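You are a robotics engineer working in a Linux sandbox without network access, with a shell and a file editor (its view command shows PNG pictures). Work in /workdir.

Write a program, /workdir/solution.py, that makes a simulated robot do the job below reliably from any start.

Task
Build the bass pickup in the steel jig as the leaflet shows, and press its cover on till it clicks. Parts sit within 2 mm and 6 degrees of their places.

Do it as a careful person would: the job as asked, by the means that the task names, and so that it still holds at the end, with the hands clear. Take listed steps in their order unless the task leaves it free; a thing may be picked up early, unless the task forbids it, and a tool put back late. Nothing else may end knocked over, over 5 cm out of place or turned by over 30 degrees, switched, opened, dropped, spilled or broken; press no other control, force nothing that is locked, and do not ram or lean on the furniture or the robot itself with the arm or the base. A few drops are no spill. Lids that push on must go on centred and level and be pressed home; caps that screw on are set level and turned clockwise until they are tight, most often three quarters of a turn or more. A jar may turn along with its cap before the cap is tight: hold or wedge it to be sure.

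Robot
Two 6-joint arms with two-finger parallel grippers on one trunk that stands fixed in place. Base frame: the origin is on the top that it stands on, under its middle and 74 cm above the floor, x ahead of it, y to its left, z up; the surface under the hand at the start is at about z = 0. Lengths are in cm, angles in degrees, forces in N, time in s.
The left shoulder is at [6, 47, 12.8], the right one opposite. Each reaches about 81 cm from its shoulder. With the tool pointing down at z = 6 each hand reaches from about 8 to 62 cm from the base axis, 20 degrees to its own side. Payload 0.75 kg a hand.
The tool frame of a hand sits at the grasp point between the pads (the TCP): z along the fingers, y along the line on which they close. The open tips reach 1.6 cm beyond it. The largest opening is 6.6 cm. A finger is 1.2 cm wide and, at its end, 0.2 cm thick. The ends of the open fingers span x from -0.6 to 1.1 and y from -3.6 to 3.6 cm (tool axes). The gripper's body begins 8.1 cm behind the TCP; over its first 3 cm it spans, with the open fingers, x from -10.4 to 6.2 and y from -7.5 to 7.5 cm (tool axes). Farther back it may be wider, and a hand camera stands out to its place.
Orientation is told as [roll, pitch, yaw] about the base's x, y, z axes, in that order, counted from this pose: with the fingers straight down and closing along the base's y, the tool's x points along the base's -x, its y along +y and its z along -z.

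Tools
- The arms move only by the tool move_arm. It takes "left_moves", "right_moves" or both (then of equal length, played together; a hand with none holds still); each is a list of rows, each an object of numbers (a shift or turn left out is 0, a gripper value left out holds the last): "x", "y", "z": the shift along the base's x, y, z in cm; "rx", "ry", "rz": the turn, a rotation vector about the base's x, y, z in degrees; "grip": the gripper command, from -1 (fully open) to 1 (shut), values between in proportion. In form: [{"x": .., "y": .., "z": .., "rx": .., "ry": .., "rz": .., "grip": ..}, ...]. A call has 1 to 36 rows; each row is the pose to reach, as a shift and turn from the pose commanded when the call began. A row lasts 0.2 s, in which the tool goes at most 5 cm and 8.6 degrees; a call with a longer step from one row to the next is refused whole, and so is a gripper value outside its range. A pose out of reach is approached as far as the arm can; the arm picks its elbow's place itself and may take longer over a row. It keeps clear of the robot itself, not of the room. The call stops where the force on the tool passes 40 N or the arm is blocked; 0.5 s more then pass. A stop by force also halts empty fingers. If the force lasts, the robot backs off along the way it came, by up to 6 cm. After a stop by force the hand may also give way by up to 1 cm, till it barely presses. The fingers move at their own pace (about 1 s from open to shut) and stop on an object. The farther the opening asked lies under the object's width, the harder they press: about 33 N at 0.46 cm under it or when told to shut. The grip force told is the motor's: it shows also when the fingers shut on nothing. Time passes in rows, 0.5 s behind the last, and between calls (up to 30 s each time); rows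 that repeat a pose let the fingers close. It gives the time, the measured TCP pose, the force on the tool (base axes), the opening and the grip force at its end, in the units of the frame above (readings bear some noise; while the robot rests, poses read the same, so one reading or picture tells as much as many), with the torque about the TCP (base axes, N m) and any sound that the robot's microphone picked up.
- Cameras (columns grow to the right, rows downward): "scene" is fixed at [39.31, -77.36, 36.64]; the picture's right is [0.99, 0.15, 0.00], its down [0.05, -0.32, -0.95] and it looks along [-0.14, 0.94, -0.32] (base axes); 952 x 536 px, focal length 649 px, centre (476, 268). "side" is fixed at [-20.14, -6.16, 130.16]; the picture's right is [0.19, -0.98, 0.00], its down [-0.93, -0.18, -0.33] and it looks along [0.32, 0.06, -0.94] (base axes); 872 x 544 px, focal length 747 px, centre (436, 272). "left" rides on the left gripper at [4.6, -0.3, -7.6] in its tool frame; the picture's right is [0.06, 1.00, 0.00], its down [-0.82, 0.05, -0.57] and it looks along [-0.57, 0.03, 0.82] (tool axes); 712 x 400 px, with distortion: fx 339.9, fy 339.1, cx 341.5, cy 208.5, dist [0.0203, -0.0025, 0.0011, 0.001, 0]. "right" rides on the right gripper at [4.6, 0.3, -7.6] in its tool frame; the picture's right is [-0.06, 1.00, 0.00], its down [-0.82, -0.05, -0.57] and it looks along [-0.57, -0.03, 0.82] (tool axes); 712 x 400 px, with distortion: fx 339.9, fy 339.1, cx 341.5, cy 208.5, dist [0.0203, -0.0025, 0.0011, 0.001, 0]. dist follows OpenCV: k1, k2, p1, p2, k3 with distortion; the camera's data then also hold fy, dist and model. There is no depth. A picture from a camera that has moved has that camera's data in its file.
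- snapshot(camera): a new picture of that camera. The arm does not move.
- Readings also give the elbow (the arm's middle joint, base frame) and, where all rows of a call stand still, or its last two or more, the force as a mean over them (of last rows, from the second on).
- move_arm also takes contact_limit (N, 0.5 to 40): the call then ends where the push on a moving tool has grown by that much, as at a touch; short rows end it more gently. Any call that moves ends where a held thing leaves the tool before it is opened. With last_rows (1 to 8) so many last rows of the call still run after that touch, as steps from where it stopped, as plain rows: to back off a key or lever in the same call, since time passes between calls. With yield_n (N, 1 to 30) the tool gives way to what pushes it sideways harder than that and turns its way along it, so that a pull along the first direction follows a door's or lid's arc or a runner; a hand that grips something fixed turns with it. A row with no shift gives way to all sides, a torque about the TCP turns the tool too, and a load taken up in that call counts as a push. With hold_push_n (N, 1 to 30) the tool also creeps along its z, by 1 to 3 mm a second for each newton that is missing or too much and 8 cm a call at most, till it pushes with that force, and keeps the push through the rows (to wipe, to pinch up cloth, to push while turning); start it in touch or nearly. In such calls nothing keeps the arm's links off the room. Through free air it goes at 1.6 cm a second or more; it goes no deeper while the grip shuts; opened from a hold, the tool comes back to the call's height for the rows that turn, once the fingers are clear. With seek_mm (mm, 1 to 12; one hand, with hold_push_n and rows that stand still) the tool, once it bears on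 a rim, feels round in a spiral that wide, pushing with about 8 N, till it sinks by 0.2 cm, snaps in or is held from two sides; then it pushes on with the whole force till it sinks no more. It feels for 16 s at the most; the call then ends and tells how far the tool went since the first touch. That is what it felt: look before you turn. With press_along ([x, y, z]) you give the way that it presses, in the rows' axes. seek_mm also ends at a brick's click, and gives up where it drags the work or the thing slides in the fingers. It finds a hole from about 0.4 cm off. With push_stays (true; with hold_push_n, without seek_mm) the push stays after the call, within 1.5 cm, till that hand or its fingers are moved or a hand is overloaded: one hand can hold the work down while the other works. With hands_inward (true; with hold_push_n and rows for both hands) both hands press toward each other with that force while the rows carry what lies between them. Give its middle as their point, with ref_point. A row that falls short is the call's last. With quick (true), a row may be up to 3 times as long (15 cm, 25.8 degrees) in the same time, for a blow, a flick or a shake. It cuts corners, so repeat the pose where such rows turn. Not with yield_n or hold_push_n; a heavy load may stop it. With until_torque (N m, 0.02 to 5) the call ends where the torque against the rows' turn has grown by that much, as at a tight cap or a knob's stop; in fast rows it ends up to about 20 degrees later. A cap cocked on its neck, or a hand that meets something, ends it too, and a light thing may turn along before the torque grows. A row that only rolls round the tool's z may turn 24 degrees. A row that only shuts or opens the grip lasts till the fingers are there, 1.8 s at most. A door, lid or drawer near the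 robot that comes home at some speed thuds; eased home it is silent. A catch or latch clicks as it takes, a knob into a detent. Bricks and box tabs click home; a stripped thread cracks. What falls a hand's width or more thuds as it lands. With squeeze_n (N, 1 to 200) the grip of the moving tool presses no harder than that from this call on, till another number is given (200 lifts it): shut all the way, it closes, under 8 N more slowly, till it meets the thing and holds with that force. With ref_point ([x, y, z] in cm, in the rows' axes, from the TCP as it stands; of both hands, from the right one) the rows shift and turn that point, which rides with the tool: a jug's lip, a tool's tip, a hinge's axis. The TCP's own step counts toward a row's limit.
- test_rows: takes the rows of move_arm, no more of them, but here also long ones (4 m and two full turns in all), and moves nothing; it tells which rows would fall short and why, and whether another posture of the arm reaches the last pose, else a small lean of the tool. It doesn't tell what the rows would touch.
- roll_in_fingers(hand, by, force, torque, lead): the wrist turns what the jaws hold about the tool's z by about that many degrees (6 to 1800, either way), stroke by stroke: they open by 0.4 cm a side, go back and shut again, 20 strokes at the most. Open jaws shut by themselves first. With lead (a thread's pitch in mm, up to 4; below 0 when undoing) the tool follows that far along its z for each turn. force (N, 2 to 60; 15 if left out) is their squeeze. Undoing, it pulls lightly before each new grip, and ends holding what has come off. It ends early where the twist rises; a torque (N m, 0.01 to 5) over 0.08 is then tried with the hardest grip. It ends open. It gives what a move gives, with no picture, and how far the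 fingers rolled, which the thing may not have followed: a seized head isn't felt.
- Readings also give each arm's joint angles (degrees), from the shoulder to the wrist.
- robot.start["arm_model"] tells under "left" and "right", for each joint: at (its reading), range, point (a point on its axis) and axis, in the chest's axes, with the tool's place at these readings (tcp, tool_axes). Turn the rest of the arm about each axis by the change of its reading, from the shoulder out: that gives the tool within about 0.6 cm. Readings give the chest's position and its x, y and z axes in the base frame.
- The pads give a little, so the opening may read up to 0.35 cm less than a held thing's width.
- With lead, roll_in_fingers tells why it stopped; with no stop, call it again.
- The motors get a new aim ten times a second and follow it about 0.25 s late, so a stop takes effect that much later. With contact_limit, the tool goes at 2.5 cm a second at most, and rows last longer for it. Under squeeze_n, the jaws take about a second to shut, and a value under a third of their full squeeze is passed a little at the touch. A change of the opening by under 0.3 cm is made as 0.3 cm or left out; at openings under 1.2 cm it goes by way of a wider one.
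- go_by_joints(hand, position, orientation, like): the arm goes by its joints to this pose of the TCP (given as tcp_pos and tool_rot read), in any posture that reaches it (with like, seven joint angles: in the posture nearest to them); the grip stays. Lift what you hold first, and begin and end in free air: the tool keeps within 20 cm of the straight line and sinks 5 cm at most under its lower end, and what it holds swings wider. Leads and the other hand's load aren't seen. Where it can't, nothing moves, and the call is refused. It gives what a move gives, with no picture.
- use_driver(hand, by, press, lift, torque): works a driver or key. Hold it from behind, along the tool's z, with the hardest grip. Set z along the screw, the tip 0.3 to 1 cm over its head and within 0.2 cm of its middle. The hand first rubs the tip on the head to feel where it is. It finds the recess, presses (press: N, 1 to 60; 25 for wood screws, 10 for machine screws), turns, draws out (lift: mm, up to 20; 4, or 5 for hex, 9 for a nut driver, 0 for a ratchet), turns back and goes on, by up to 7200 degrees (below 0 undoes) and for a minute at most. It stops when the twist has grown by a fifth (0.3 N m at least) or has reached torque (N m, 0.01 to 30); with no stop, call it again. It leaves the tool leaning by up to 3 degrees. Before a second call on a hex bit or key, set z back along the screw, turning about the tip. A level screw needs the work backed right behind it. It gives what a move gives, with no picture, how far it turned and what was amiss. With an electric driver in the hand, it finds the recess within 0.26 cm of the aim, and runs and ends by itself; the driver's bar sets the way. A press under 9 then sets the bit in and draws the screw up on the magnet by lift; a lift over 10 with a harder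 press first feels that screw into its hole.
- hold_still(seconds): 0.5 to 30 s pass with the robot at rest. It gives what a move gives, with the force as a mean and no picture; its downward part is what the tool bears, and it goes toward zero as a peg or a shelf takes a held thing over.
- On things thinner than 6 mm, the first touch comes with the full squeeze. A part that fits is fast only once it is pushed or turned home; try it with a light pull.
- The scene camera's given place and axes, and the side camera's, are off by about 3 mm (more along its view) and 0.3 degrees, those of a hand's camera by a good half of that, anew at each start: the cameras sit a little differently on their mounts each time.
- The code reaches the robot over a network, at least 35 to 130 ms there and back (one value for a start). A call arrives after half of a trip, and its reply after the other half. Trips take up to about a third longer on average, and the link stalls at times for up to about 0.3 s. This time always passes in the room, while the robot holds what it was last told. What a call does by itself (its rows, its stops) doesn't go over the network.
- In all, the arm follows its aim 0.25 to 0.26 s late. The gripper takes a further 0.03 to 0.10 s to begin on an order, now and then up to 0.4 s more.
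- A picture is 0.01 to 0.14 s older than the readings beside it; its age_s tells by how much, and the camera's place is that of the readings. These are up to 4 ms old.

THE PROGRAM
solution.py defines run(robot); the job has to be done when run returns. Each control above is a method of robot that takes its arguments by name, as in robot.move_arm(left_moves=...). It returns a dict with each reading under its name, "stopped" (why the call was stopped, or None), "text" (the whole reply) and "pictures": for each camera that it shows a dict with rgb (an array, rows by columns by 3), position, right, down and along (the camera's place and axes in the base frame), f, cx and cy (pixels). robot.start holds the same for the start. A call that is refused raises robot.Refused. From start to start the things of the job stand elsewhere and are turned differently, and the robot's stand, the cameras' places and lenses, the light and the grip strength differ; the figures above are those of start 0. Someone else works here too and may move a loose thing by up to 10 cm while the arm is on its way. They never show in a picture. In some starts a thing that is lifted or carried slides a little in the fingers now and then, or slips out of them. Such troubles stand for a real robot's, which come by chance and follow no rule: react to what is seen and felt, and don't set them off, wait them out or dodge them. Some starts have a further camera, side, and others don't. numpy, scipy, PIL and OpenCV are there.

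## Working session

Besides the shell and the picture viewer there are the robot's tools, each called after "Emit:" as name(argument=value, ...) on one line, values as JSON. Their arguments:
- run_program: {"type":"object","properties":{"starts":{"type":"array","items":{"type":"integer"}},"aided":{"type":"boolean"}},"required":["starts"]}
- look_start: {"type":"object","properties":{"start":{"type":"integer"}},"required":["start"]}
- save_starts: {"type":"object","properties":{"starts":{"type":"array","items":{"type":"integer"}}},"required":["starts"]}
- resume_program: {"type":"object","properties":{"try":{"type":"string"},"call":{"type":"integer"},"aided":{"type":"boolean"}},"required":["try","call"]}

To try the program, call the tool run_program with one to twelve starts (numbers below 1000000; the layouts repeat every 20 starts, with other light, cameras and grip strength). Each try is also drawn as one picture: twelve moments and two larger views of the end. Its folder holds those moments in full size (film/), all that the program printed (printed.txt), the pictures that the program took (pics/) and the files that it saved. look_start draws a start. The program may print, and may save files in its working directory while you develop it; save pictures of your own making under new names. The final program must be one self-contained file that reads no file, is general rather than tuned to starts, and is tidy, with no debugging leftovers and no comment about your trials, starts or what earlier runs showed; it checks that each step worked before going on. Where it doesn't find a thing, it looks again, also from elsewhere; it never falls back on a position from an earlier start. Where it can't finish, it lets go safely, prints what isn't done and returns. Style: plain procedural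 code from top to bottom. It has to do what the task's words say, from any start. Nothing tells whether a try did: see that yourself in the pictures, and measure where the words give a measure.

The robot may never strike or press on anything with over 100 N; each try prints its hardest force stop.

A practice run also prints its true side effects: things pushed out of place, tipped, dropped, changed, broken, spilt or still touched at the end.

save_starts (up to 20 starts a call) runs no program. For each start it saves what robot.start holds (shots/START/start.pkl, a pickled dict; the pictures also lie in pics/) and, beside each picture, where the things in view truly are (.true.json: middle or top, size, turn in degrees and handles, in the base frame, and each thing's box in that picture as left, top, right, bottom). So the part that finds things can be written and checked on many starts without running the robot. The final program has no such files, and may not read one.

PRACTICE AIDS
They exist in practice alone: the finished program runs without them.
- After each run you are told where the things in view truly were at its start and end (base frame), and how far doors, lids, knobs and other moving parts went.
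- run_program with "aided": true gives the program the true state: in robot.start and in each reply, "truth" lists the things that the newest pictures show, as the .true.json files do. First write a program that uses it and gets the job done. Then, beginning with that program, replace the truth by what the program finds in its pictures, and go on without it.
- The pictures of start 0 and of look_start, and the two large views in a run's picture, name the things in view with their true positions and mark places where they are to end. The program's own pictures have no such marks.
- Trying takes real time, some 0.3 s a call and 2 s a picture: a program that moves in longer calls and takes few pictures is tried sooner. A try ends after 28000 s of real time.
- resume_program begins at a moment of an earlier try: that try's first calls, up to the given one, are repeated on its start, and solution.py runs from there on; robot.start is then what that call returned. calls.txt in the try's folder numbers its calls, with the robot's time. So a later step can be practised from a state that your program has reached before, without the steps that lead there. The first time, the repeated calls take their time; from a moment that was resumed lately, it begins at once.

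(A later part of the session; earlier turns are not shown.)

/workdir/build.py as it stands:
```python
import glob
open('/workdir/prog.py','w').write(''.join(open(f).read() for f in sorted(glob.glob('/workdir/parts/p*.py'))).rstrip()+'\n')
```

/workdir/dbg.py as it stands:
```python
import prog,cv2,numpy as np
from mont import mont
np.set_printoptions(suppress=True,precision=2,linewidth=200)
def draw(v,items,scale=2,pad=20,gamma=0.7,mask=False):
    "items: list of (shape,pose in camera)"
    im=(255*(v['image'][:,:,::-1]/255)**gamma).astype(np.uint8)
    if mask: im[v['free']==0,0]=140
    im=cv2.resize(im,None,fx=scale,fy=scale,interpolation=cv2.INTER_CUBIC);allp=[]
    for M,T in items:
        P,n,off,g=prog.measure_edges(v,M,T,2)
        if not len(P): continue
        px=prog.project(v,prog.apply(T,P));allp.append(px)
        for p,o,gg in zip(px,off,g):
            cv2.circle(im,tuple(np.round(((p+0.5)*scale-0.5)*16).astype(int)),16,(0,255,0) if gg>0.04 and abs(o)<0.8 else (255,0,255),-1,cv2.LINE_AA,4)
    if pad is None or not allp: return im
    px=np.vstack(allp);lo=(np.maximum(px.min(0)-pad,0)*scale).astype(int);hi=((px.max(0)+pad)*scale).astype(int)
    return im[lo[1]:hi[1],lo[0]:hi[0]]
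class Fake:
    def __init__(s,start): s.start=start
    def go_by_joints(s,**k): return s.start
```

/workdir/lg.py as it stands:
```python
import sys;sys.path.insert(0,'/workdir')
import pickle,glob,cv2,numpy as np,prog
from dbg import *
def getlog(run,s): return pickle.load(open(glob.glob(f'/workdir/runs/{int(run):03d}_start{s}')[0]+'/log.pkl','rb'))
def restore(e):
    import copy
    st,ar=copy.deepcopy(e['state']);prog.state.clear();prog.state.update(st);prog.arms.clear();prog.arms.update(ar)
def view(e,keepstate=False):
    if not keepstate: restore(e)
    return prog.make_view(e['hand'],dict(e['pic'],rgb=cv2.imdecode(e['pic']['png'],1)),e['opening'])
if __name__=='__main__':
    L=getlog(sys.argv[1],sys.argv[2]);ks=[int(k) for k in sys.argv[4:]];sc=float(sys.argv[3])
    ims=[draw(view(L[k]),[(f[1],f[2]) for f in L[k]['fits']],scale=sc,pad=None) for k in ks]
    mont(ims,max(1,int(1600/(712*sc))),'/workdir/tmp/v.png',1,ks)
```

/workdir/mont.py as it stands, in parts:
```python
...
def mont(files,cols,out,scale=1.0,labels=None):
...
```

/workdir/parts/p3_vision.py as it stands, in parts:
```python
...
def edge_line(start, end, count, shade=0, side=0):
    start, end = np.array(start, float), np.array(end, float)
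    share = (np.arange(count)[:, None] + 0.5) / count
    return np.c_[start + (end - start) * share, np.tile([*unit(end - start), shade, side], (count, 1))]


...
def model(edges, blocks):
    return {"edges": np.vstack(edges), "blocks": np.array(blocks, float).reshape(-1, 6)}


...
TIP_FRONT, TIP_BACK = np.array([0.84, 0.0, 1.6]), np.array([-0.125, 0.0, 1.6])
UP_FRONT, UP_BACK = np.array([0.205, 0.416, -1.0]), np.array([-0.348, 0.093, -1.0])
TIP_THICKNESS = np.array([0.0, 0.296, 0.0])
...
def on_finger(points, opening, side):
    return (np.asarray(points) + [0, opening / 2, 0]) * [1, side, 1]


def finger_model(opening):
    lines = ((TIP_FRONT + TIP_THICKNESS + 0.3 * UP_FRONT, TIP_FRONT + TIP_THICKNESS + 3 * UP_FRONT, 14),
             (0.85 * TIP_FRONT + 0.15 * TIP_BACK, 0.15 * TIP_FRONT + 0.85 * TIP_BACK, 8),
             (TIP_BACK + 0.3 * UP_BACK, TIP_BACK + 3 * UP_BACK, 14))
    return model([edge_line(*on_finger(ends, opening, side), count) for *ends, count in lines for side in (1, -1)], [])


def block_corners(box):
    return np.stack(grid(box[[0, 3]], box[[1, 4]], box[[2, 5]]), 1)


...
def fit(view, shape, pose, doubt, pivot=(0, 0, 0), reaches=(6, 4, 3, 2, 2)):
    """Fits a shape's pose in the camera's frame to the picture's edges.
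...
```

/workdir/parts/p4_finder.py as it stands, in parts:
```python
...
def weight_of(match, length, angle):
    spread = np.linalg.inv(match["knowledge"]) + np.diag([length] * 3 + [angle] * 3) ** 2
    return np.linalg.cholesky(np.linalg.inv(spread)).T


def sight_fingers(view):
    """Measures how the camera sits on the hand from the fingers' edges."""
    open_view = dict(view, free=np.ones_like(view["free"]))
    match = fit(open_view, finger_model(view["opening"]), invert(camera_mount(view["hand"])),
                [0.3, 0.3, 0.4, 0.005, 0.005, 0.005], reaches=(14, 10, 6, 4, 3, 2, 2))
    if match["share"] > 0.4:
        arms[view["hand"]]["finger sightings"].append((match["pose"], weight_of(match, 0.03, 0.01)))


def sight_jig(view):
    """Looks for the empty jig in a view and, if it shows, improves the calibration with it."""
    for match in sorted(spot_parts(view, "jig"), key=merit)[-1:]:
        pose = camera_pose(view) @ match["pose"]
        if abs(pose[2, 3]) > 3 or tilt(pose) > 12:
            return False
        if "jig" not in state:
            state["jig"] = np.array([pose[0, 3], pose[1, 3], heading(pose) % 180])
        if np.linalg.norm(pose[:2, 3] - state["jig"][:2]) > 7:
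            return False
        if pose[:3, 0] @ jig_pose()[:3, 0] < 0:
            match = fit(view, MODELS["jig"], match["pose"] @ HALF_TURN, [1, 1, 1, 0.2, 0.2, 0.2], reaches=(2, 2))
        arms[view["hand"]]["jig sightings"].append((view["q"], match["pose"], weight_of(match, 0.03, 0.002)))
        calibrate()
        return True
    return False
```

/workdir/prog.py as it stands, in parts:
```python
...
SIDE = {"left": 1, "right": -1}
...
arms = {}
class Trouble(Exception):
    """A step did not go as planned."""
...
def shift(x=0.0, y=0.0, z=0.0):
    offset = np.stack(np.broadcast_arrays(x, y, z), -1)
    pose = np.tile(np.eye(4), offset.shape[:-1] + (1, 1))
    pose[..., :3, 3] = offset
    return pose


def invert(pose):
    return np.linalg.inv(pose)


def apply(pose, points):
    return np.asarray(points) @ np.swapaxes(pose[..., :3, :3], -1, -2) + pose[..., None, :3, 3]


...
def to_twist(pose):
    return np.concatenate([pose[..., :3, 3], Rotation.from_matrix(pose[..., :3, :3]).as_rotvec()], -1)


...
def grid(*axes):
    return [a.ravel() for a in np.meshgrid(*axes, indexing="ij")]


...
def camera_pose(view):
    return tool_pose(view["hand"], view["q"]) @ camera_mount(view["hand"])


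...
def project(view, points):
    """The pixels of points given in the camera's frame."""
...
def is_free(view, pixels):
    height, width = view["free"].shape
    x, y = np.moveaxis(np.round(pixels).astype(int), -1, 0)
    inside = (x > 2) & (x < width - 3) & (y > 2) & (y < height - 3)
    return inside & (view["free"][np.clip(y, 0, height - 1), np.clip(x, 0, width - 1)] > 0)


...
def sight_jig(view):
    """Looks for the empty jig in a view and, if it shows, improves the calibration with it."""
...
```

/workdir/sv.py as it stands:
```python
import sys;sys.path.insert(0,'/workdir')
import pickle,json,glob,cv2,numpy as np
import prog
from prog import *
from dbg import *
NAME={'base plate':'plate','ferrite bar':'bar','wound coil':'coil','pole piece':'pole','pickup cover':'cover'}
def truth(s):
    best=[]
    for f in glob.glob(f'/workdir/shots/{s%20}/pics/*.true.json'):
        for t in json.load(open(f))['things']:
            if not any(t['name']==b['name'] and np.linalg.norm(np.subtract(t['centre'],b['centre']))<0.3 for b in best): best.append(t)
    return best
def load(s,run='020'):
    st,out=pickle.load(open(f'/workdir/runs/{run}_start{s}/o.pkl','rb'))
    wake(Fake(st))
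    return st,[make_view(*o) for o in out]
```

View /workdir/tmp/v.png

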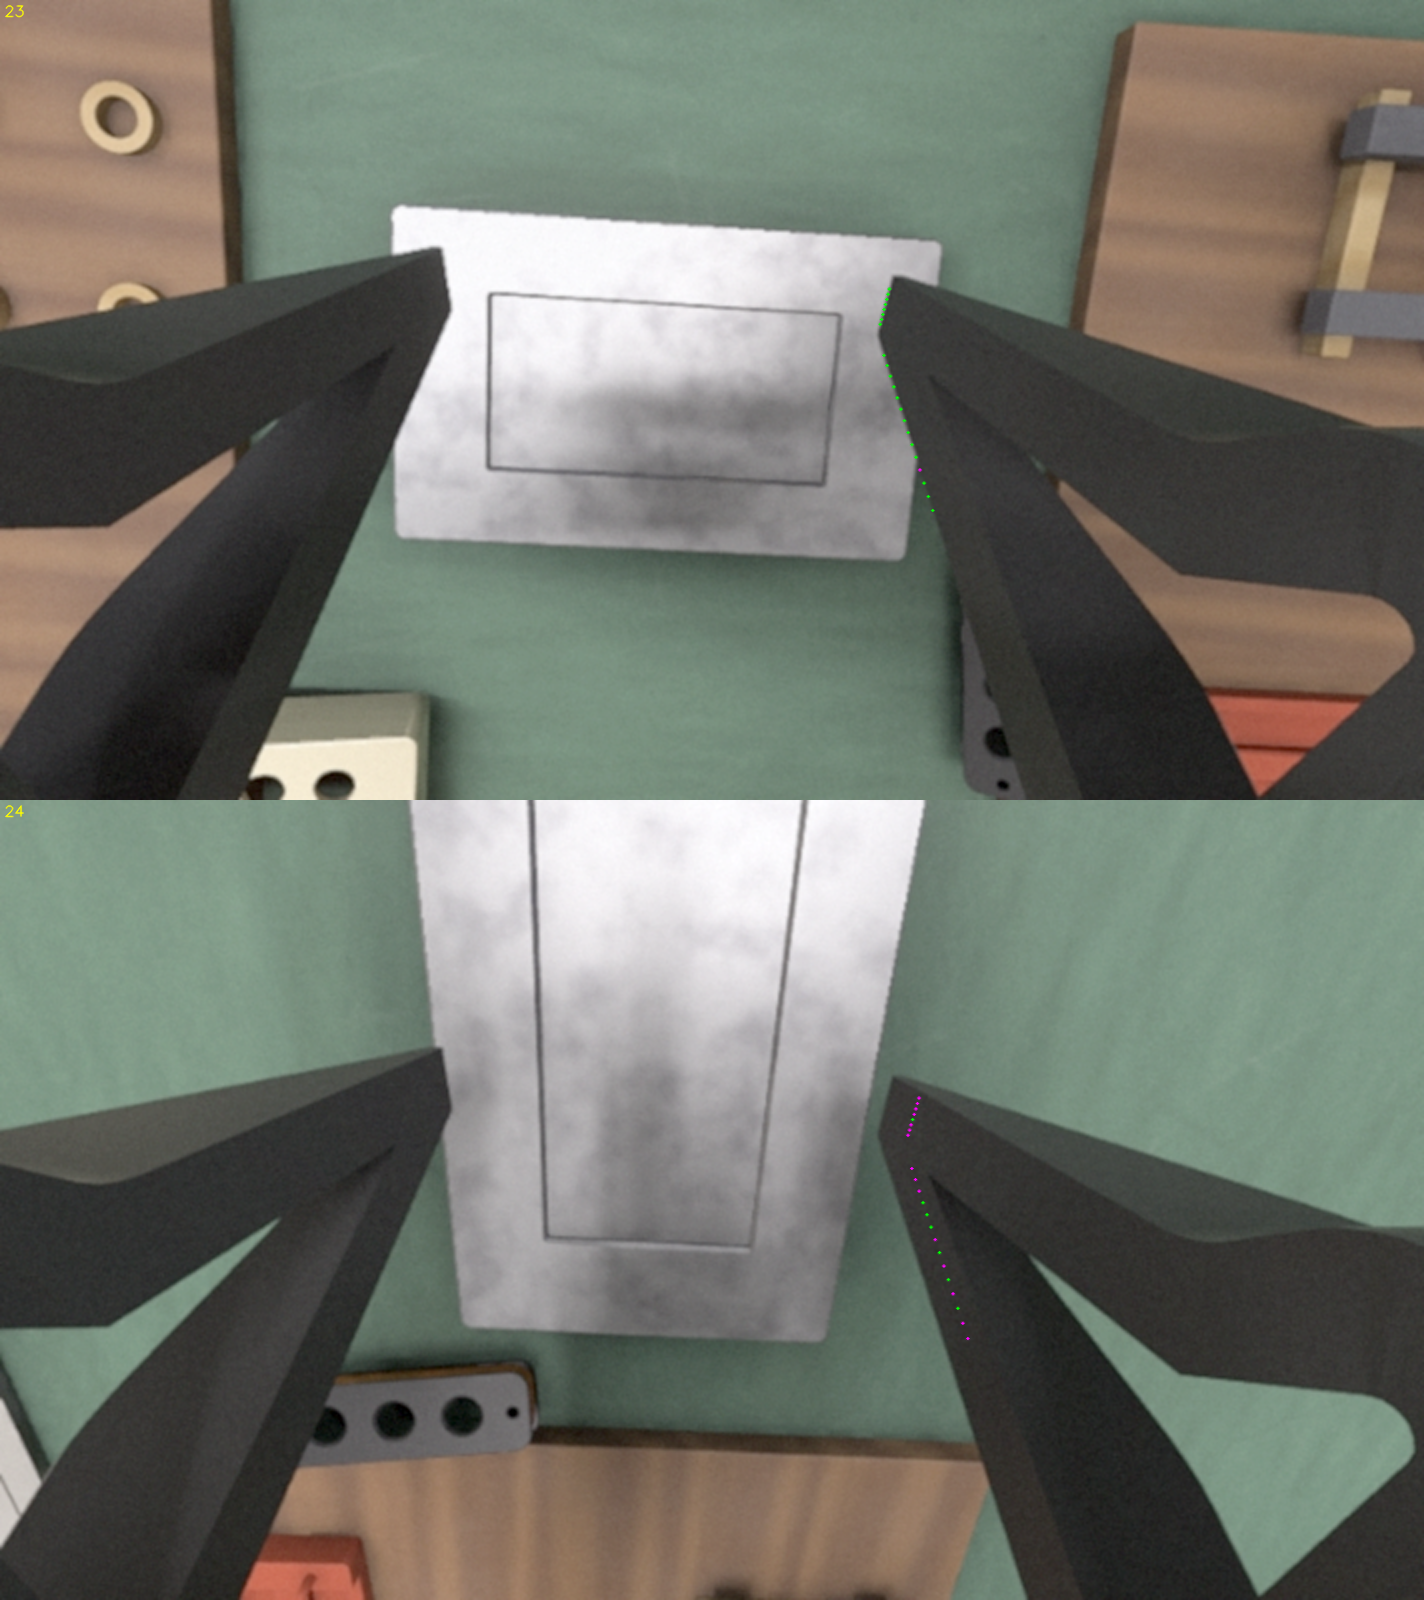

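```bash
cd /workdir; python3 - <<'E'
import re
p='parts/p3_vision.py';s=open(p).read()
old=s[s.index('def finger_model'):s.index('def block_corners')]
new='''def finger_model(opening):
    lines = ((TIP_FRONT + TIP_THICKNESS + 3 * UP_FRONT, TIP_FRONT + TIP_THICKNESS + 0.3 * UP_FRONT, 14),
             (0.85 * TIP_FRONT + 0.15 * TIP_BACK, 0.15 * TIP_FRONT + 0.85 * TIP_BACK, 8),
             (TIP_BACK + 0.3 * UP_BACK, TIP_BACK + 3 * UP_BACK, 14))
    return model([edge_line(*on_finger(ends, opening, side), count, side)
                  for *ends, count in lines for side in (1, -1)], [])


'''
s=s.replace(old,new);open(p,'w').write(s)
p='parts/p4_finder.py';s=open(p).read()
old=s[s.index('def sight_fingers'):s.index('def sight_jig')]
new='''def sight_fingers(views):
    """Measures how the camera sits on the hand, from the fingers' outline against the brightest of some views."""
    hand, image = views[0]["hand"], np.max([view["image"] for view in views], 0)
    view = dict(views[0], image=image, free=np.ones_like(views[0]["free"]))
    match = max((fit(view, finger_model(view["opening"]), guess @ invert(arms[hand]["mount"]),
                     [0.3, 0.3, 0.4, 0.005, 0.005, 0.005], reaches=(14, 10, 6, 4, 3, 2, 2))
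                 for guess in shift(*grid([-0.3, 0, 0.3], [-0.25, 0, 0.25]))), key=merit)
    if match["share"] < 0.75:
        raise Trouble("the %s camera cannot make out its fingers" % hand)
    arms[hand]["finger sightings"] = [(match["pose"], weight_of(match, 0.012, 0.01))]
    arms[hand]["errors"][14:] = to_twist(invert(match["pose"] @ arms[hand]["mount"]))
    return match


'''
s=s.replace(old,new);open(p,'w').write(s)
E
python3 build.py; cat > t10.py <<'E'
from lg import *
from sv import *
np.set_printoptions(suppress=True,precision=3,linewidth=200)
def test(tag,V):
    for h in SIDE:
        W=[v for v in V if v['hand']==h]
        for part in (W[:6],W[-3:],W[:1]):
            try: m=sight_fingers(part);print(tag,h,'%.2f'%m['share'],arms[h]['errors'][14:],end=' | ')
            except Trouble as e: print(e,end=' | ')
        print()
for s in (0,9):
    L=getlog(21,s);V=[view(e) for e in L[:28] if e['by']=='sweep'];test(s,V)
for s in (3,6,8,10,13,14):
    st,V=load(s);test(s,V)
E
python3 t10.py
```

```text
0 left 1.00 [ 0.294  0.067 -0.281 -0.001  0.002 -0.002] | 0 left 1.00 [ 0.29   0.074 -0.287 -0.     0.003 -0.002] | 0 left 0.90 [ 0.298  0.07  -0.285 -0.001  0.002 -0.002] | 
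0 right 1.00 [-0.205  0.212  0.093 -0.001 -0.002 -0.001] | 0 right 1.00 [-0.204  0.212  0.089 -0.001 -0.002 -0.001] | 0 right 0.83 [-0.209  0.218  0.086 -0.001 -0.002 -0.002] | 
9 left 1.00 [-0.058 -0.084  0.231  0.001  0.002  0.   ] | 9 left 1.00 [-0.059 -0.083  0.231  0.001  0.002  0.   ] | 9 left 0.82 [-0.058 -0.088  0.228  0.     0.002  0.   ] | 
9 right 1.00 [-0.038 -0.139 -0.063  0.001 -0.001  0.   ] | 9 right 1.00 [-0.038 -0.139 -0.063  0.001 -0.001  0.   ] | 9 right 0.82 [-0.042 -0.141 -0.067  0.    -0.     0.   ] | 
3 left 1.00 [ 0.039  0.022 -0.087  0.002  0.001 -0.001] | 3 left 1.00 [ 0.037  0.022 -0.089  0.002  0.001 -0.001] | 3 left 0.79 [ 0.038  0.015 -0.09   0.001  0.001 -0.001] | 
3 right 1.00 [ 0.02  -0.097  0.016  0.    -0.001  0.001] | 3 right 1.00 [ 0.021 -0.096  0.016  0.    -0.001  0.001] | 3 right 0.89 [ 0.021 -0.097  0.012 -0.    -0.001  0.   ] | 
6 left 1.00 [ 0.187 -0.019 -0.086 -0.     0.     0.002] | 6 left 0.99 [ 0.183 -0.015 -0.097 -0.     0.001  0.001] | 6 left 0.86 [ 0.186 -0.02  -0.093 -0.001  0.     0.001] | 
6 right 1.00 [ 0.    -0.105 -0.035  0.    -0.     0.002] | 6 right 1.00 [ 0.001 -0.103 -0.037  0.    -0.     0.002] | 6 right 0.86 [-0.002 -0.107 -0.038 -0.    -0.     0.002] | 
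8 left 1.00 [ 0.028 -0.055 -0.025 -0.001  0.001 -0.001] | 8 left 1.00 [ 0.027 -0.055 -0.025 -0.001  0.001 -0.001] | 8 left 0.99 [ 0.026 -0.053 -0.026 -0.001  0.001 -0.001] | 
8 right 1.00 [-0.058  0.092 -0.221  0.    -0.001 -0.002] | 8 right 1.00 [-0.057  0.092 -0.221  0.    -0.001 -0.002] | 8 right 0.86 [-0.06   0.093 -0.229 -0.    -0.001 -0.002] | 
10 left 1.00 [-0.007  0.013  0.061 -0.     0.003 -0.001] | 10 left 1.00 [-0.005  0.013  0.061 -0.     0.002 -0.001] | 10 left 0.91 [-0.006  0.012  0.059 -0.     0.002 -0.001] | 
10 right 1.00 [ 0.266  0.039 -0.156  0.001  0.001  0.   ] | 10 right 1.00 [ 0.267  0.039 -0.154  0.001  0.     0.   ] | 10 right 0.89 [ 0.27   0.037 -0.159  0.     0.    -0.   ] | 
13 left 1.00 [-0.049 -0.063 -0.018  0.     0.002 -0.002] | 13 left 1.00 [-0.053 -0.058 -0.025  0.     0.002 -0.003] | 13 left 0.88 [-0.054 -0.058 -0.03   0.     0.002 -0.002] | 
13 right 0.99 [ 0.253 -0.095  0.032  0.001  0.     0.004] | 13 right 1.00 [ 0.255 -0.092  0.03   0.001  0.     0.004] | 13 right 0.88 [ 0.259 -0.094  0.02   0.    -0.     0.003] | 
14 left 0.99 [ 0.023 -0.06  -0.043  0.001  0.001 -0.001] | 14 left 0.99 [ 0.023 -0.06  -0.043  0.001  0.001 -0.001] | 14 left 0.96 [ 0.017 -0.054 -0.054  0.001  0.001 -0.001] | 
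14 right 1.00 [-0.097 -0.193 -0.108  0.    -0.001 -0.   ] | 14 right 1.00 [-0.095 -0.194 -0.109 -0.    -0.001 -0.   ] | 14 right 0.83 [-0.098 -0.195 -0.108 -0.    -0.001 -0.   ] | 
```

```bash
cd /workdir; cat > t11.py <<'E'
from sv import *
for s in range(20):
    T=truth(s);j=[t for t in T if 'jig' in t['name']][0]
    print(s,j['centre'][:2],[(t['centre'],t['tilt'],t['turn']) for t in T if t['name']=='pole piece' and t['tilt']>5],sorted({t['name'] for t in T}-set(NAME)) if s==0 else '')
print([t for t in truth(3) if t['name'] not in NAME])
ims=[]
for s in (3,6,8,10):
    st,V=load(s)
    for h in SIDE: sight_fingers([v for v in V if v['hand']==h][:6])
    for v in V: sight_jig(v)
    for t in truth(s):
        if t['name']=='pole piece' and t['tilt']>45:
            n=0
            for v in V:
                px=project(v,apply(invert(camera_pose(v)),[t['centre']]))[0]
                if 30<px[0]<680 and 30<px[1]<370 and is_free(v,px) and n<4:
                    x,y=px.astype(int);n+=1
                    ims.append(cv2.resize((255*(v['image'][y-30:y+30,x-30:x+30,::-1]/255)**0.7).astype(np.uint8),None,fx=3.3,fy=3.3,interpolation=cv2.INTER_CUBIC))
mont(ims,7,'/workdir/tmp/v.png',1,list(range(len(ims))))
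E
python3 t11.py
```

```text
0 [30.0, 3.0] [] ['pole board', 'steel pickup jig']Traceback (most recent call last):
  File "/workdir/t11.py", line 3, in <module>
    T=truth(s);j=[t for t in T if 'jig' in t['name']][0]
                 ~~~~~~~~~~~~~~~~~~~~~~~~~~~~~~~~~~~~^^^
IndexError: list index out of range
```

View /workdir/tmp/v.png

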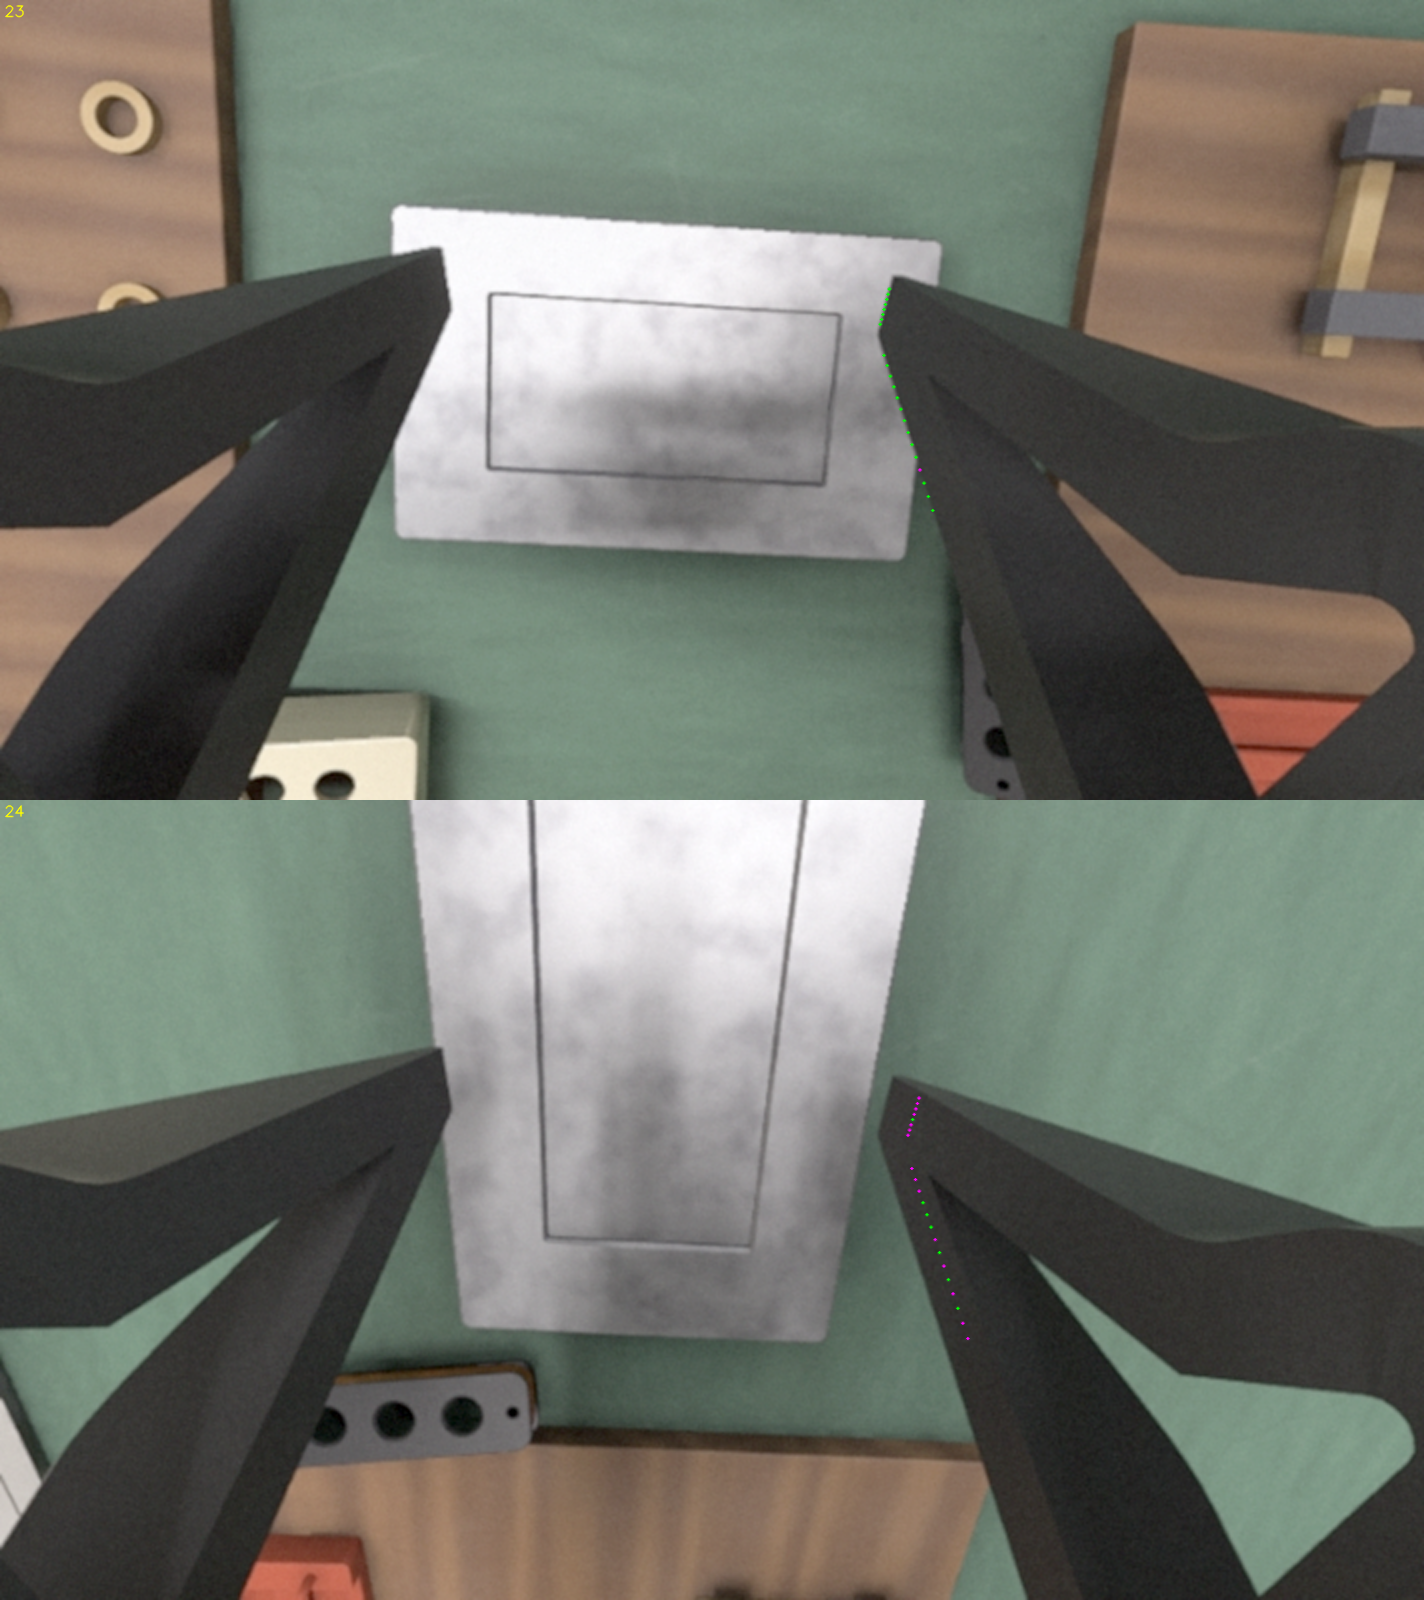

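```bash
cd /workdir; rm tmp/v.png; sed -i "s/j=\[t for t in T if 'jig' in t\['name'\]\]\[0\]/j={'centre':[]}/" t11.py; python3 t11.py
```

```text
0 [] [] ['pole board', 'steel pickup jig']
1 [] [] 
2 [] [] Traceback (most recent call last):
  File "/workdir/t11.py", line 4, in <module>
    print(s,j['centre'][:2],[(t['centre'],t['tilt'],t['turn']) for t in T if t['name']=='pole piece' and t['tilt']>5],sorted({t['name'] for t in T}-set(NAME)) if s==0 else '')
                                                    ~^^^^^^^^
KeyError: 'turn'
```

```bash
cd /workdir; sed -i "s/,t\['turn'\])/)/; s/(t\['centre'\],t\['tilt'\])/(t['centre'],t['tilt'])/" t11.py; python3 t11.py
```

```text
0 [] [] ['pole board', 'steel pickup jig']
1 [] [] 
2 [] [] 
3 [] [([27.9, -7.2, 0.5], 90)] 
4 [] [([28.3, -8.1, 0.5], 90)] 
5 [] [] 
6 [] [([18.5, -31.2, 0.5], 90)] 
7 [] [([18.7, -17.8, 0.5], 90), ([37.6, -21.9, 0.5], 90)] 
8 [] [([45.5, -8.2, 0.5], 90)] 
9 [] [] 
10 [] [([25.2, -2.7, 0.5], 90), ([35.5, -21.1, 0.5], 90)] 
11 [] [] 
12 [] [([22.1, -8.0, 0.5], 90), ([13.4, -7.8, 0.5], 90)] 
13 [] [] 
14 [] [] 
15 [] [([13.2, -14.6, 0.5], 90)] 
16 [] [] 
17 [] [([20.6, -8.0, 0.5], 90)] 
18 [] [] 
19 [] [([15.6, -8.0, 0.5], 90)] 
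[{'name': 'leaflet', 'centre': [47.5, 3.0, 13.3], 'size': [42.0, 19.3, 26.5], 'yaw': -90.0, 'tilt': 0, 'foot_top_z': [0.0, 26.5], 'box': [467, 85, 704, 339]}, {'name': 'pole board', 'centre': [23.2, -16.6, 0.7], 'size': [17.0, 25.0, 1.3], 'yaw': -91.0, 'tilt': 0, 'foot_top_z': [0.0, 1.3], 'box': [442, 314, 669, 441]}]
```

View /workdir/tmp/v.png

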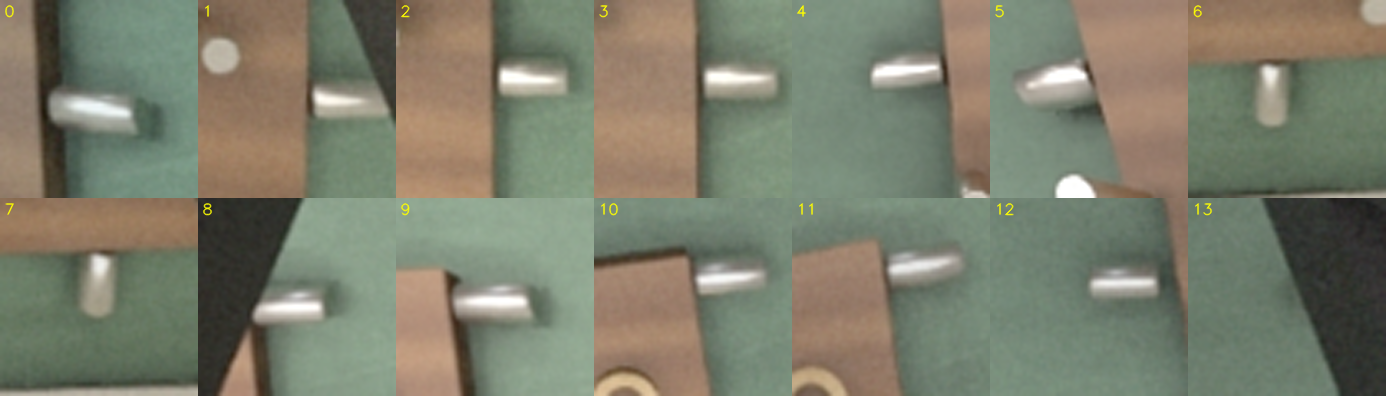

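```bash
cd /workdir; python3 - <<'E'
from sv import *
J={0:(30,3),2:(30,3),11:(30,3),1:(25,8),15:(25,8),3:(20,3),4:(20,3),17:(20,3),19:(20,3),5:(30,-2),6:(15,-2),7:(30,8),8:(30,8),9:(25,-2),18:(25,-2),10:(35,8),12:(25,3),13:(15,8),14:(30,13),16:(15,3)}
for s in range(20):
    T=truth(s)
    print(s,[(np.round(np.subtract(t['centre'][:2],J[s]),1).tolist(),t['yaw']) for t in T if t['name']=='leaflet'],[(t['name'][:10],np.round(np.subtract(t['centre'][:2],J[s]),1).tolist()) for t in T if t['name'] in NAME and t['centre'][0]-J[s][0]>14])
E
```

```text
0 [] []
1 [([27.6, 4.9], -90.0)] []
2 [] [('wound coil', [14.4, 19.5])]
3 [([27.5, 0.0], -90.0)] []
4 [([26.5, 1.1], -91.0)] [('pole piece', [15.2, -24.2])]
5 [] []
6 [([27.5, 0.0], -90.0)] [('base plate', [14.8, 28.3])]
7 [] []
8 [] [('pole piece', [15.5, -16.2])]
9 [([27.5, 0.0], -90.0)] [('pole piece', [15.3, -12.2])]
10 [] [('pole piece', [14.5, -23.6])]
11 [] []
12 [([27.5, 0.0], -90.0)] [('pole piece', [15.6, -13.6])]
13 [([27.8, 3.1], -91.0)] []
14 [] []
15 [([27.5, 0.0], -90.0)] []
16 [([27.7, 0.3], -90.0)] [('wound coil', [15.1, 27.8])]
17 [([27.5, 0.0], -90.0)] []
18 [([27.5, 0.0], -90.0)] [('pole piece', [15.3, -11.7])]
19 [([27.5, 0.0], -90.0)] [('wound coil', [15.8, 27.7])]
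```

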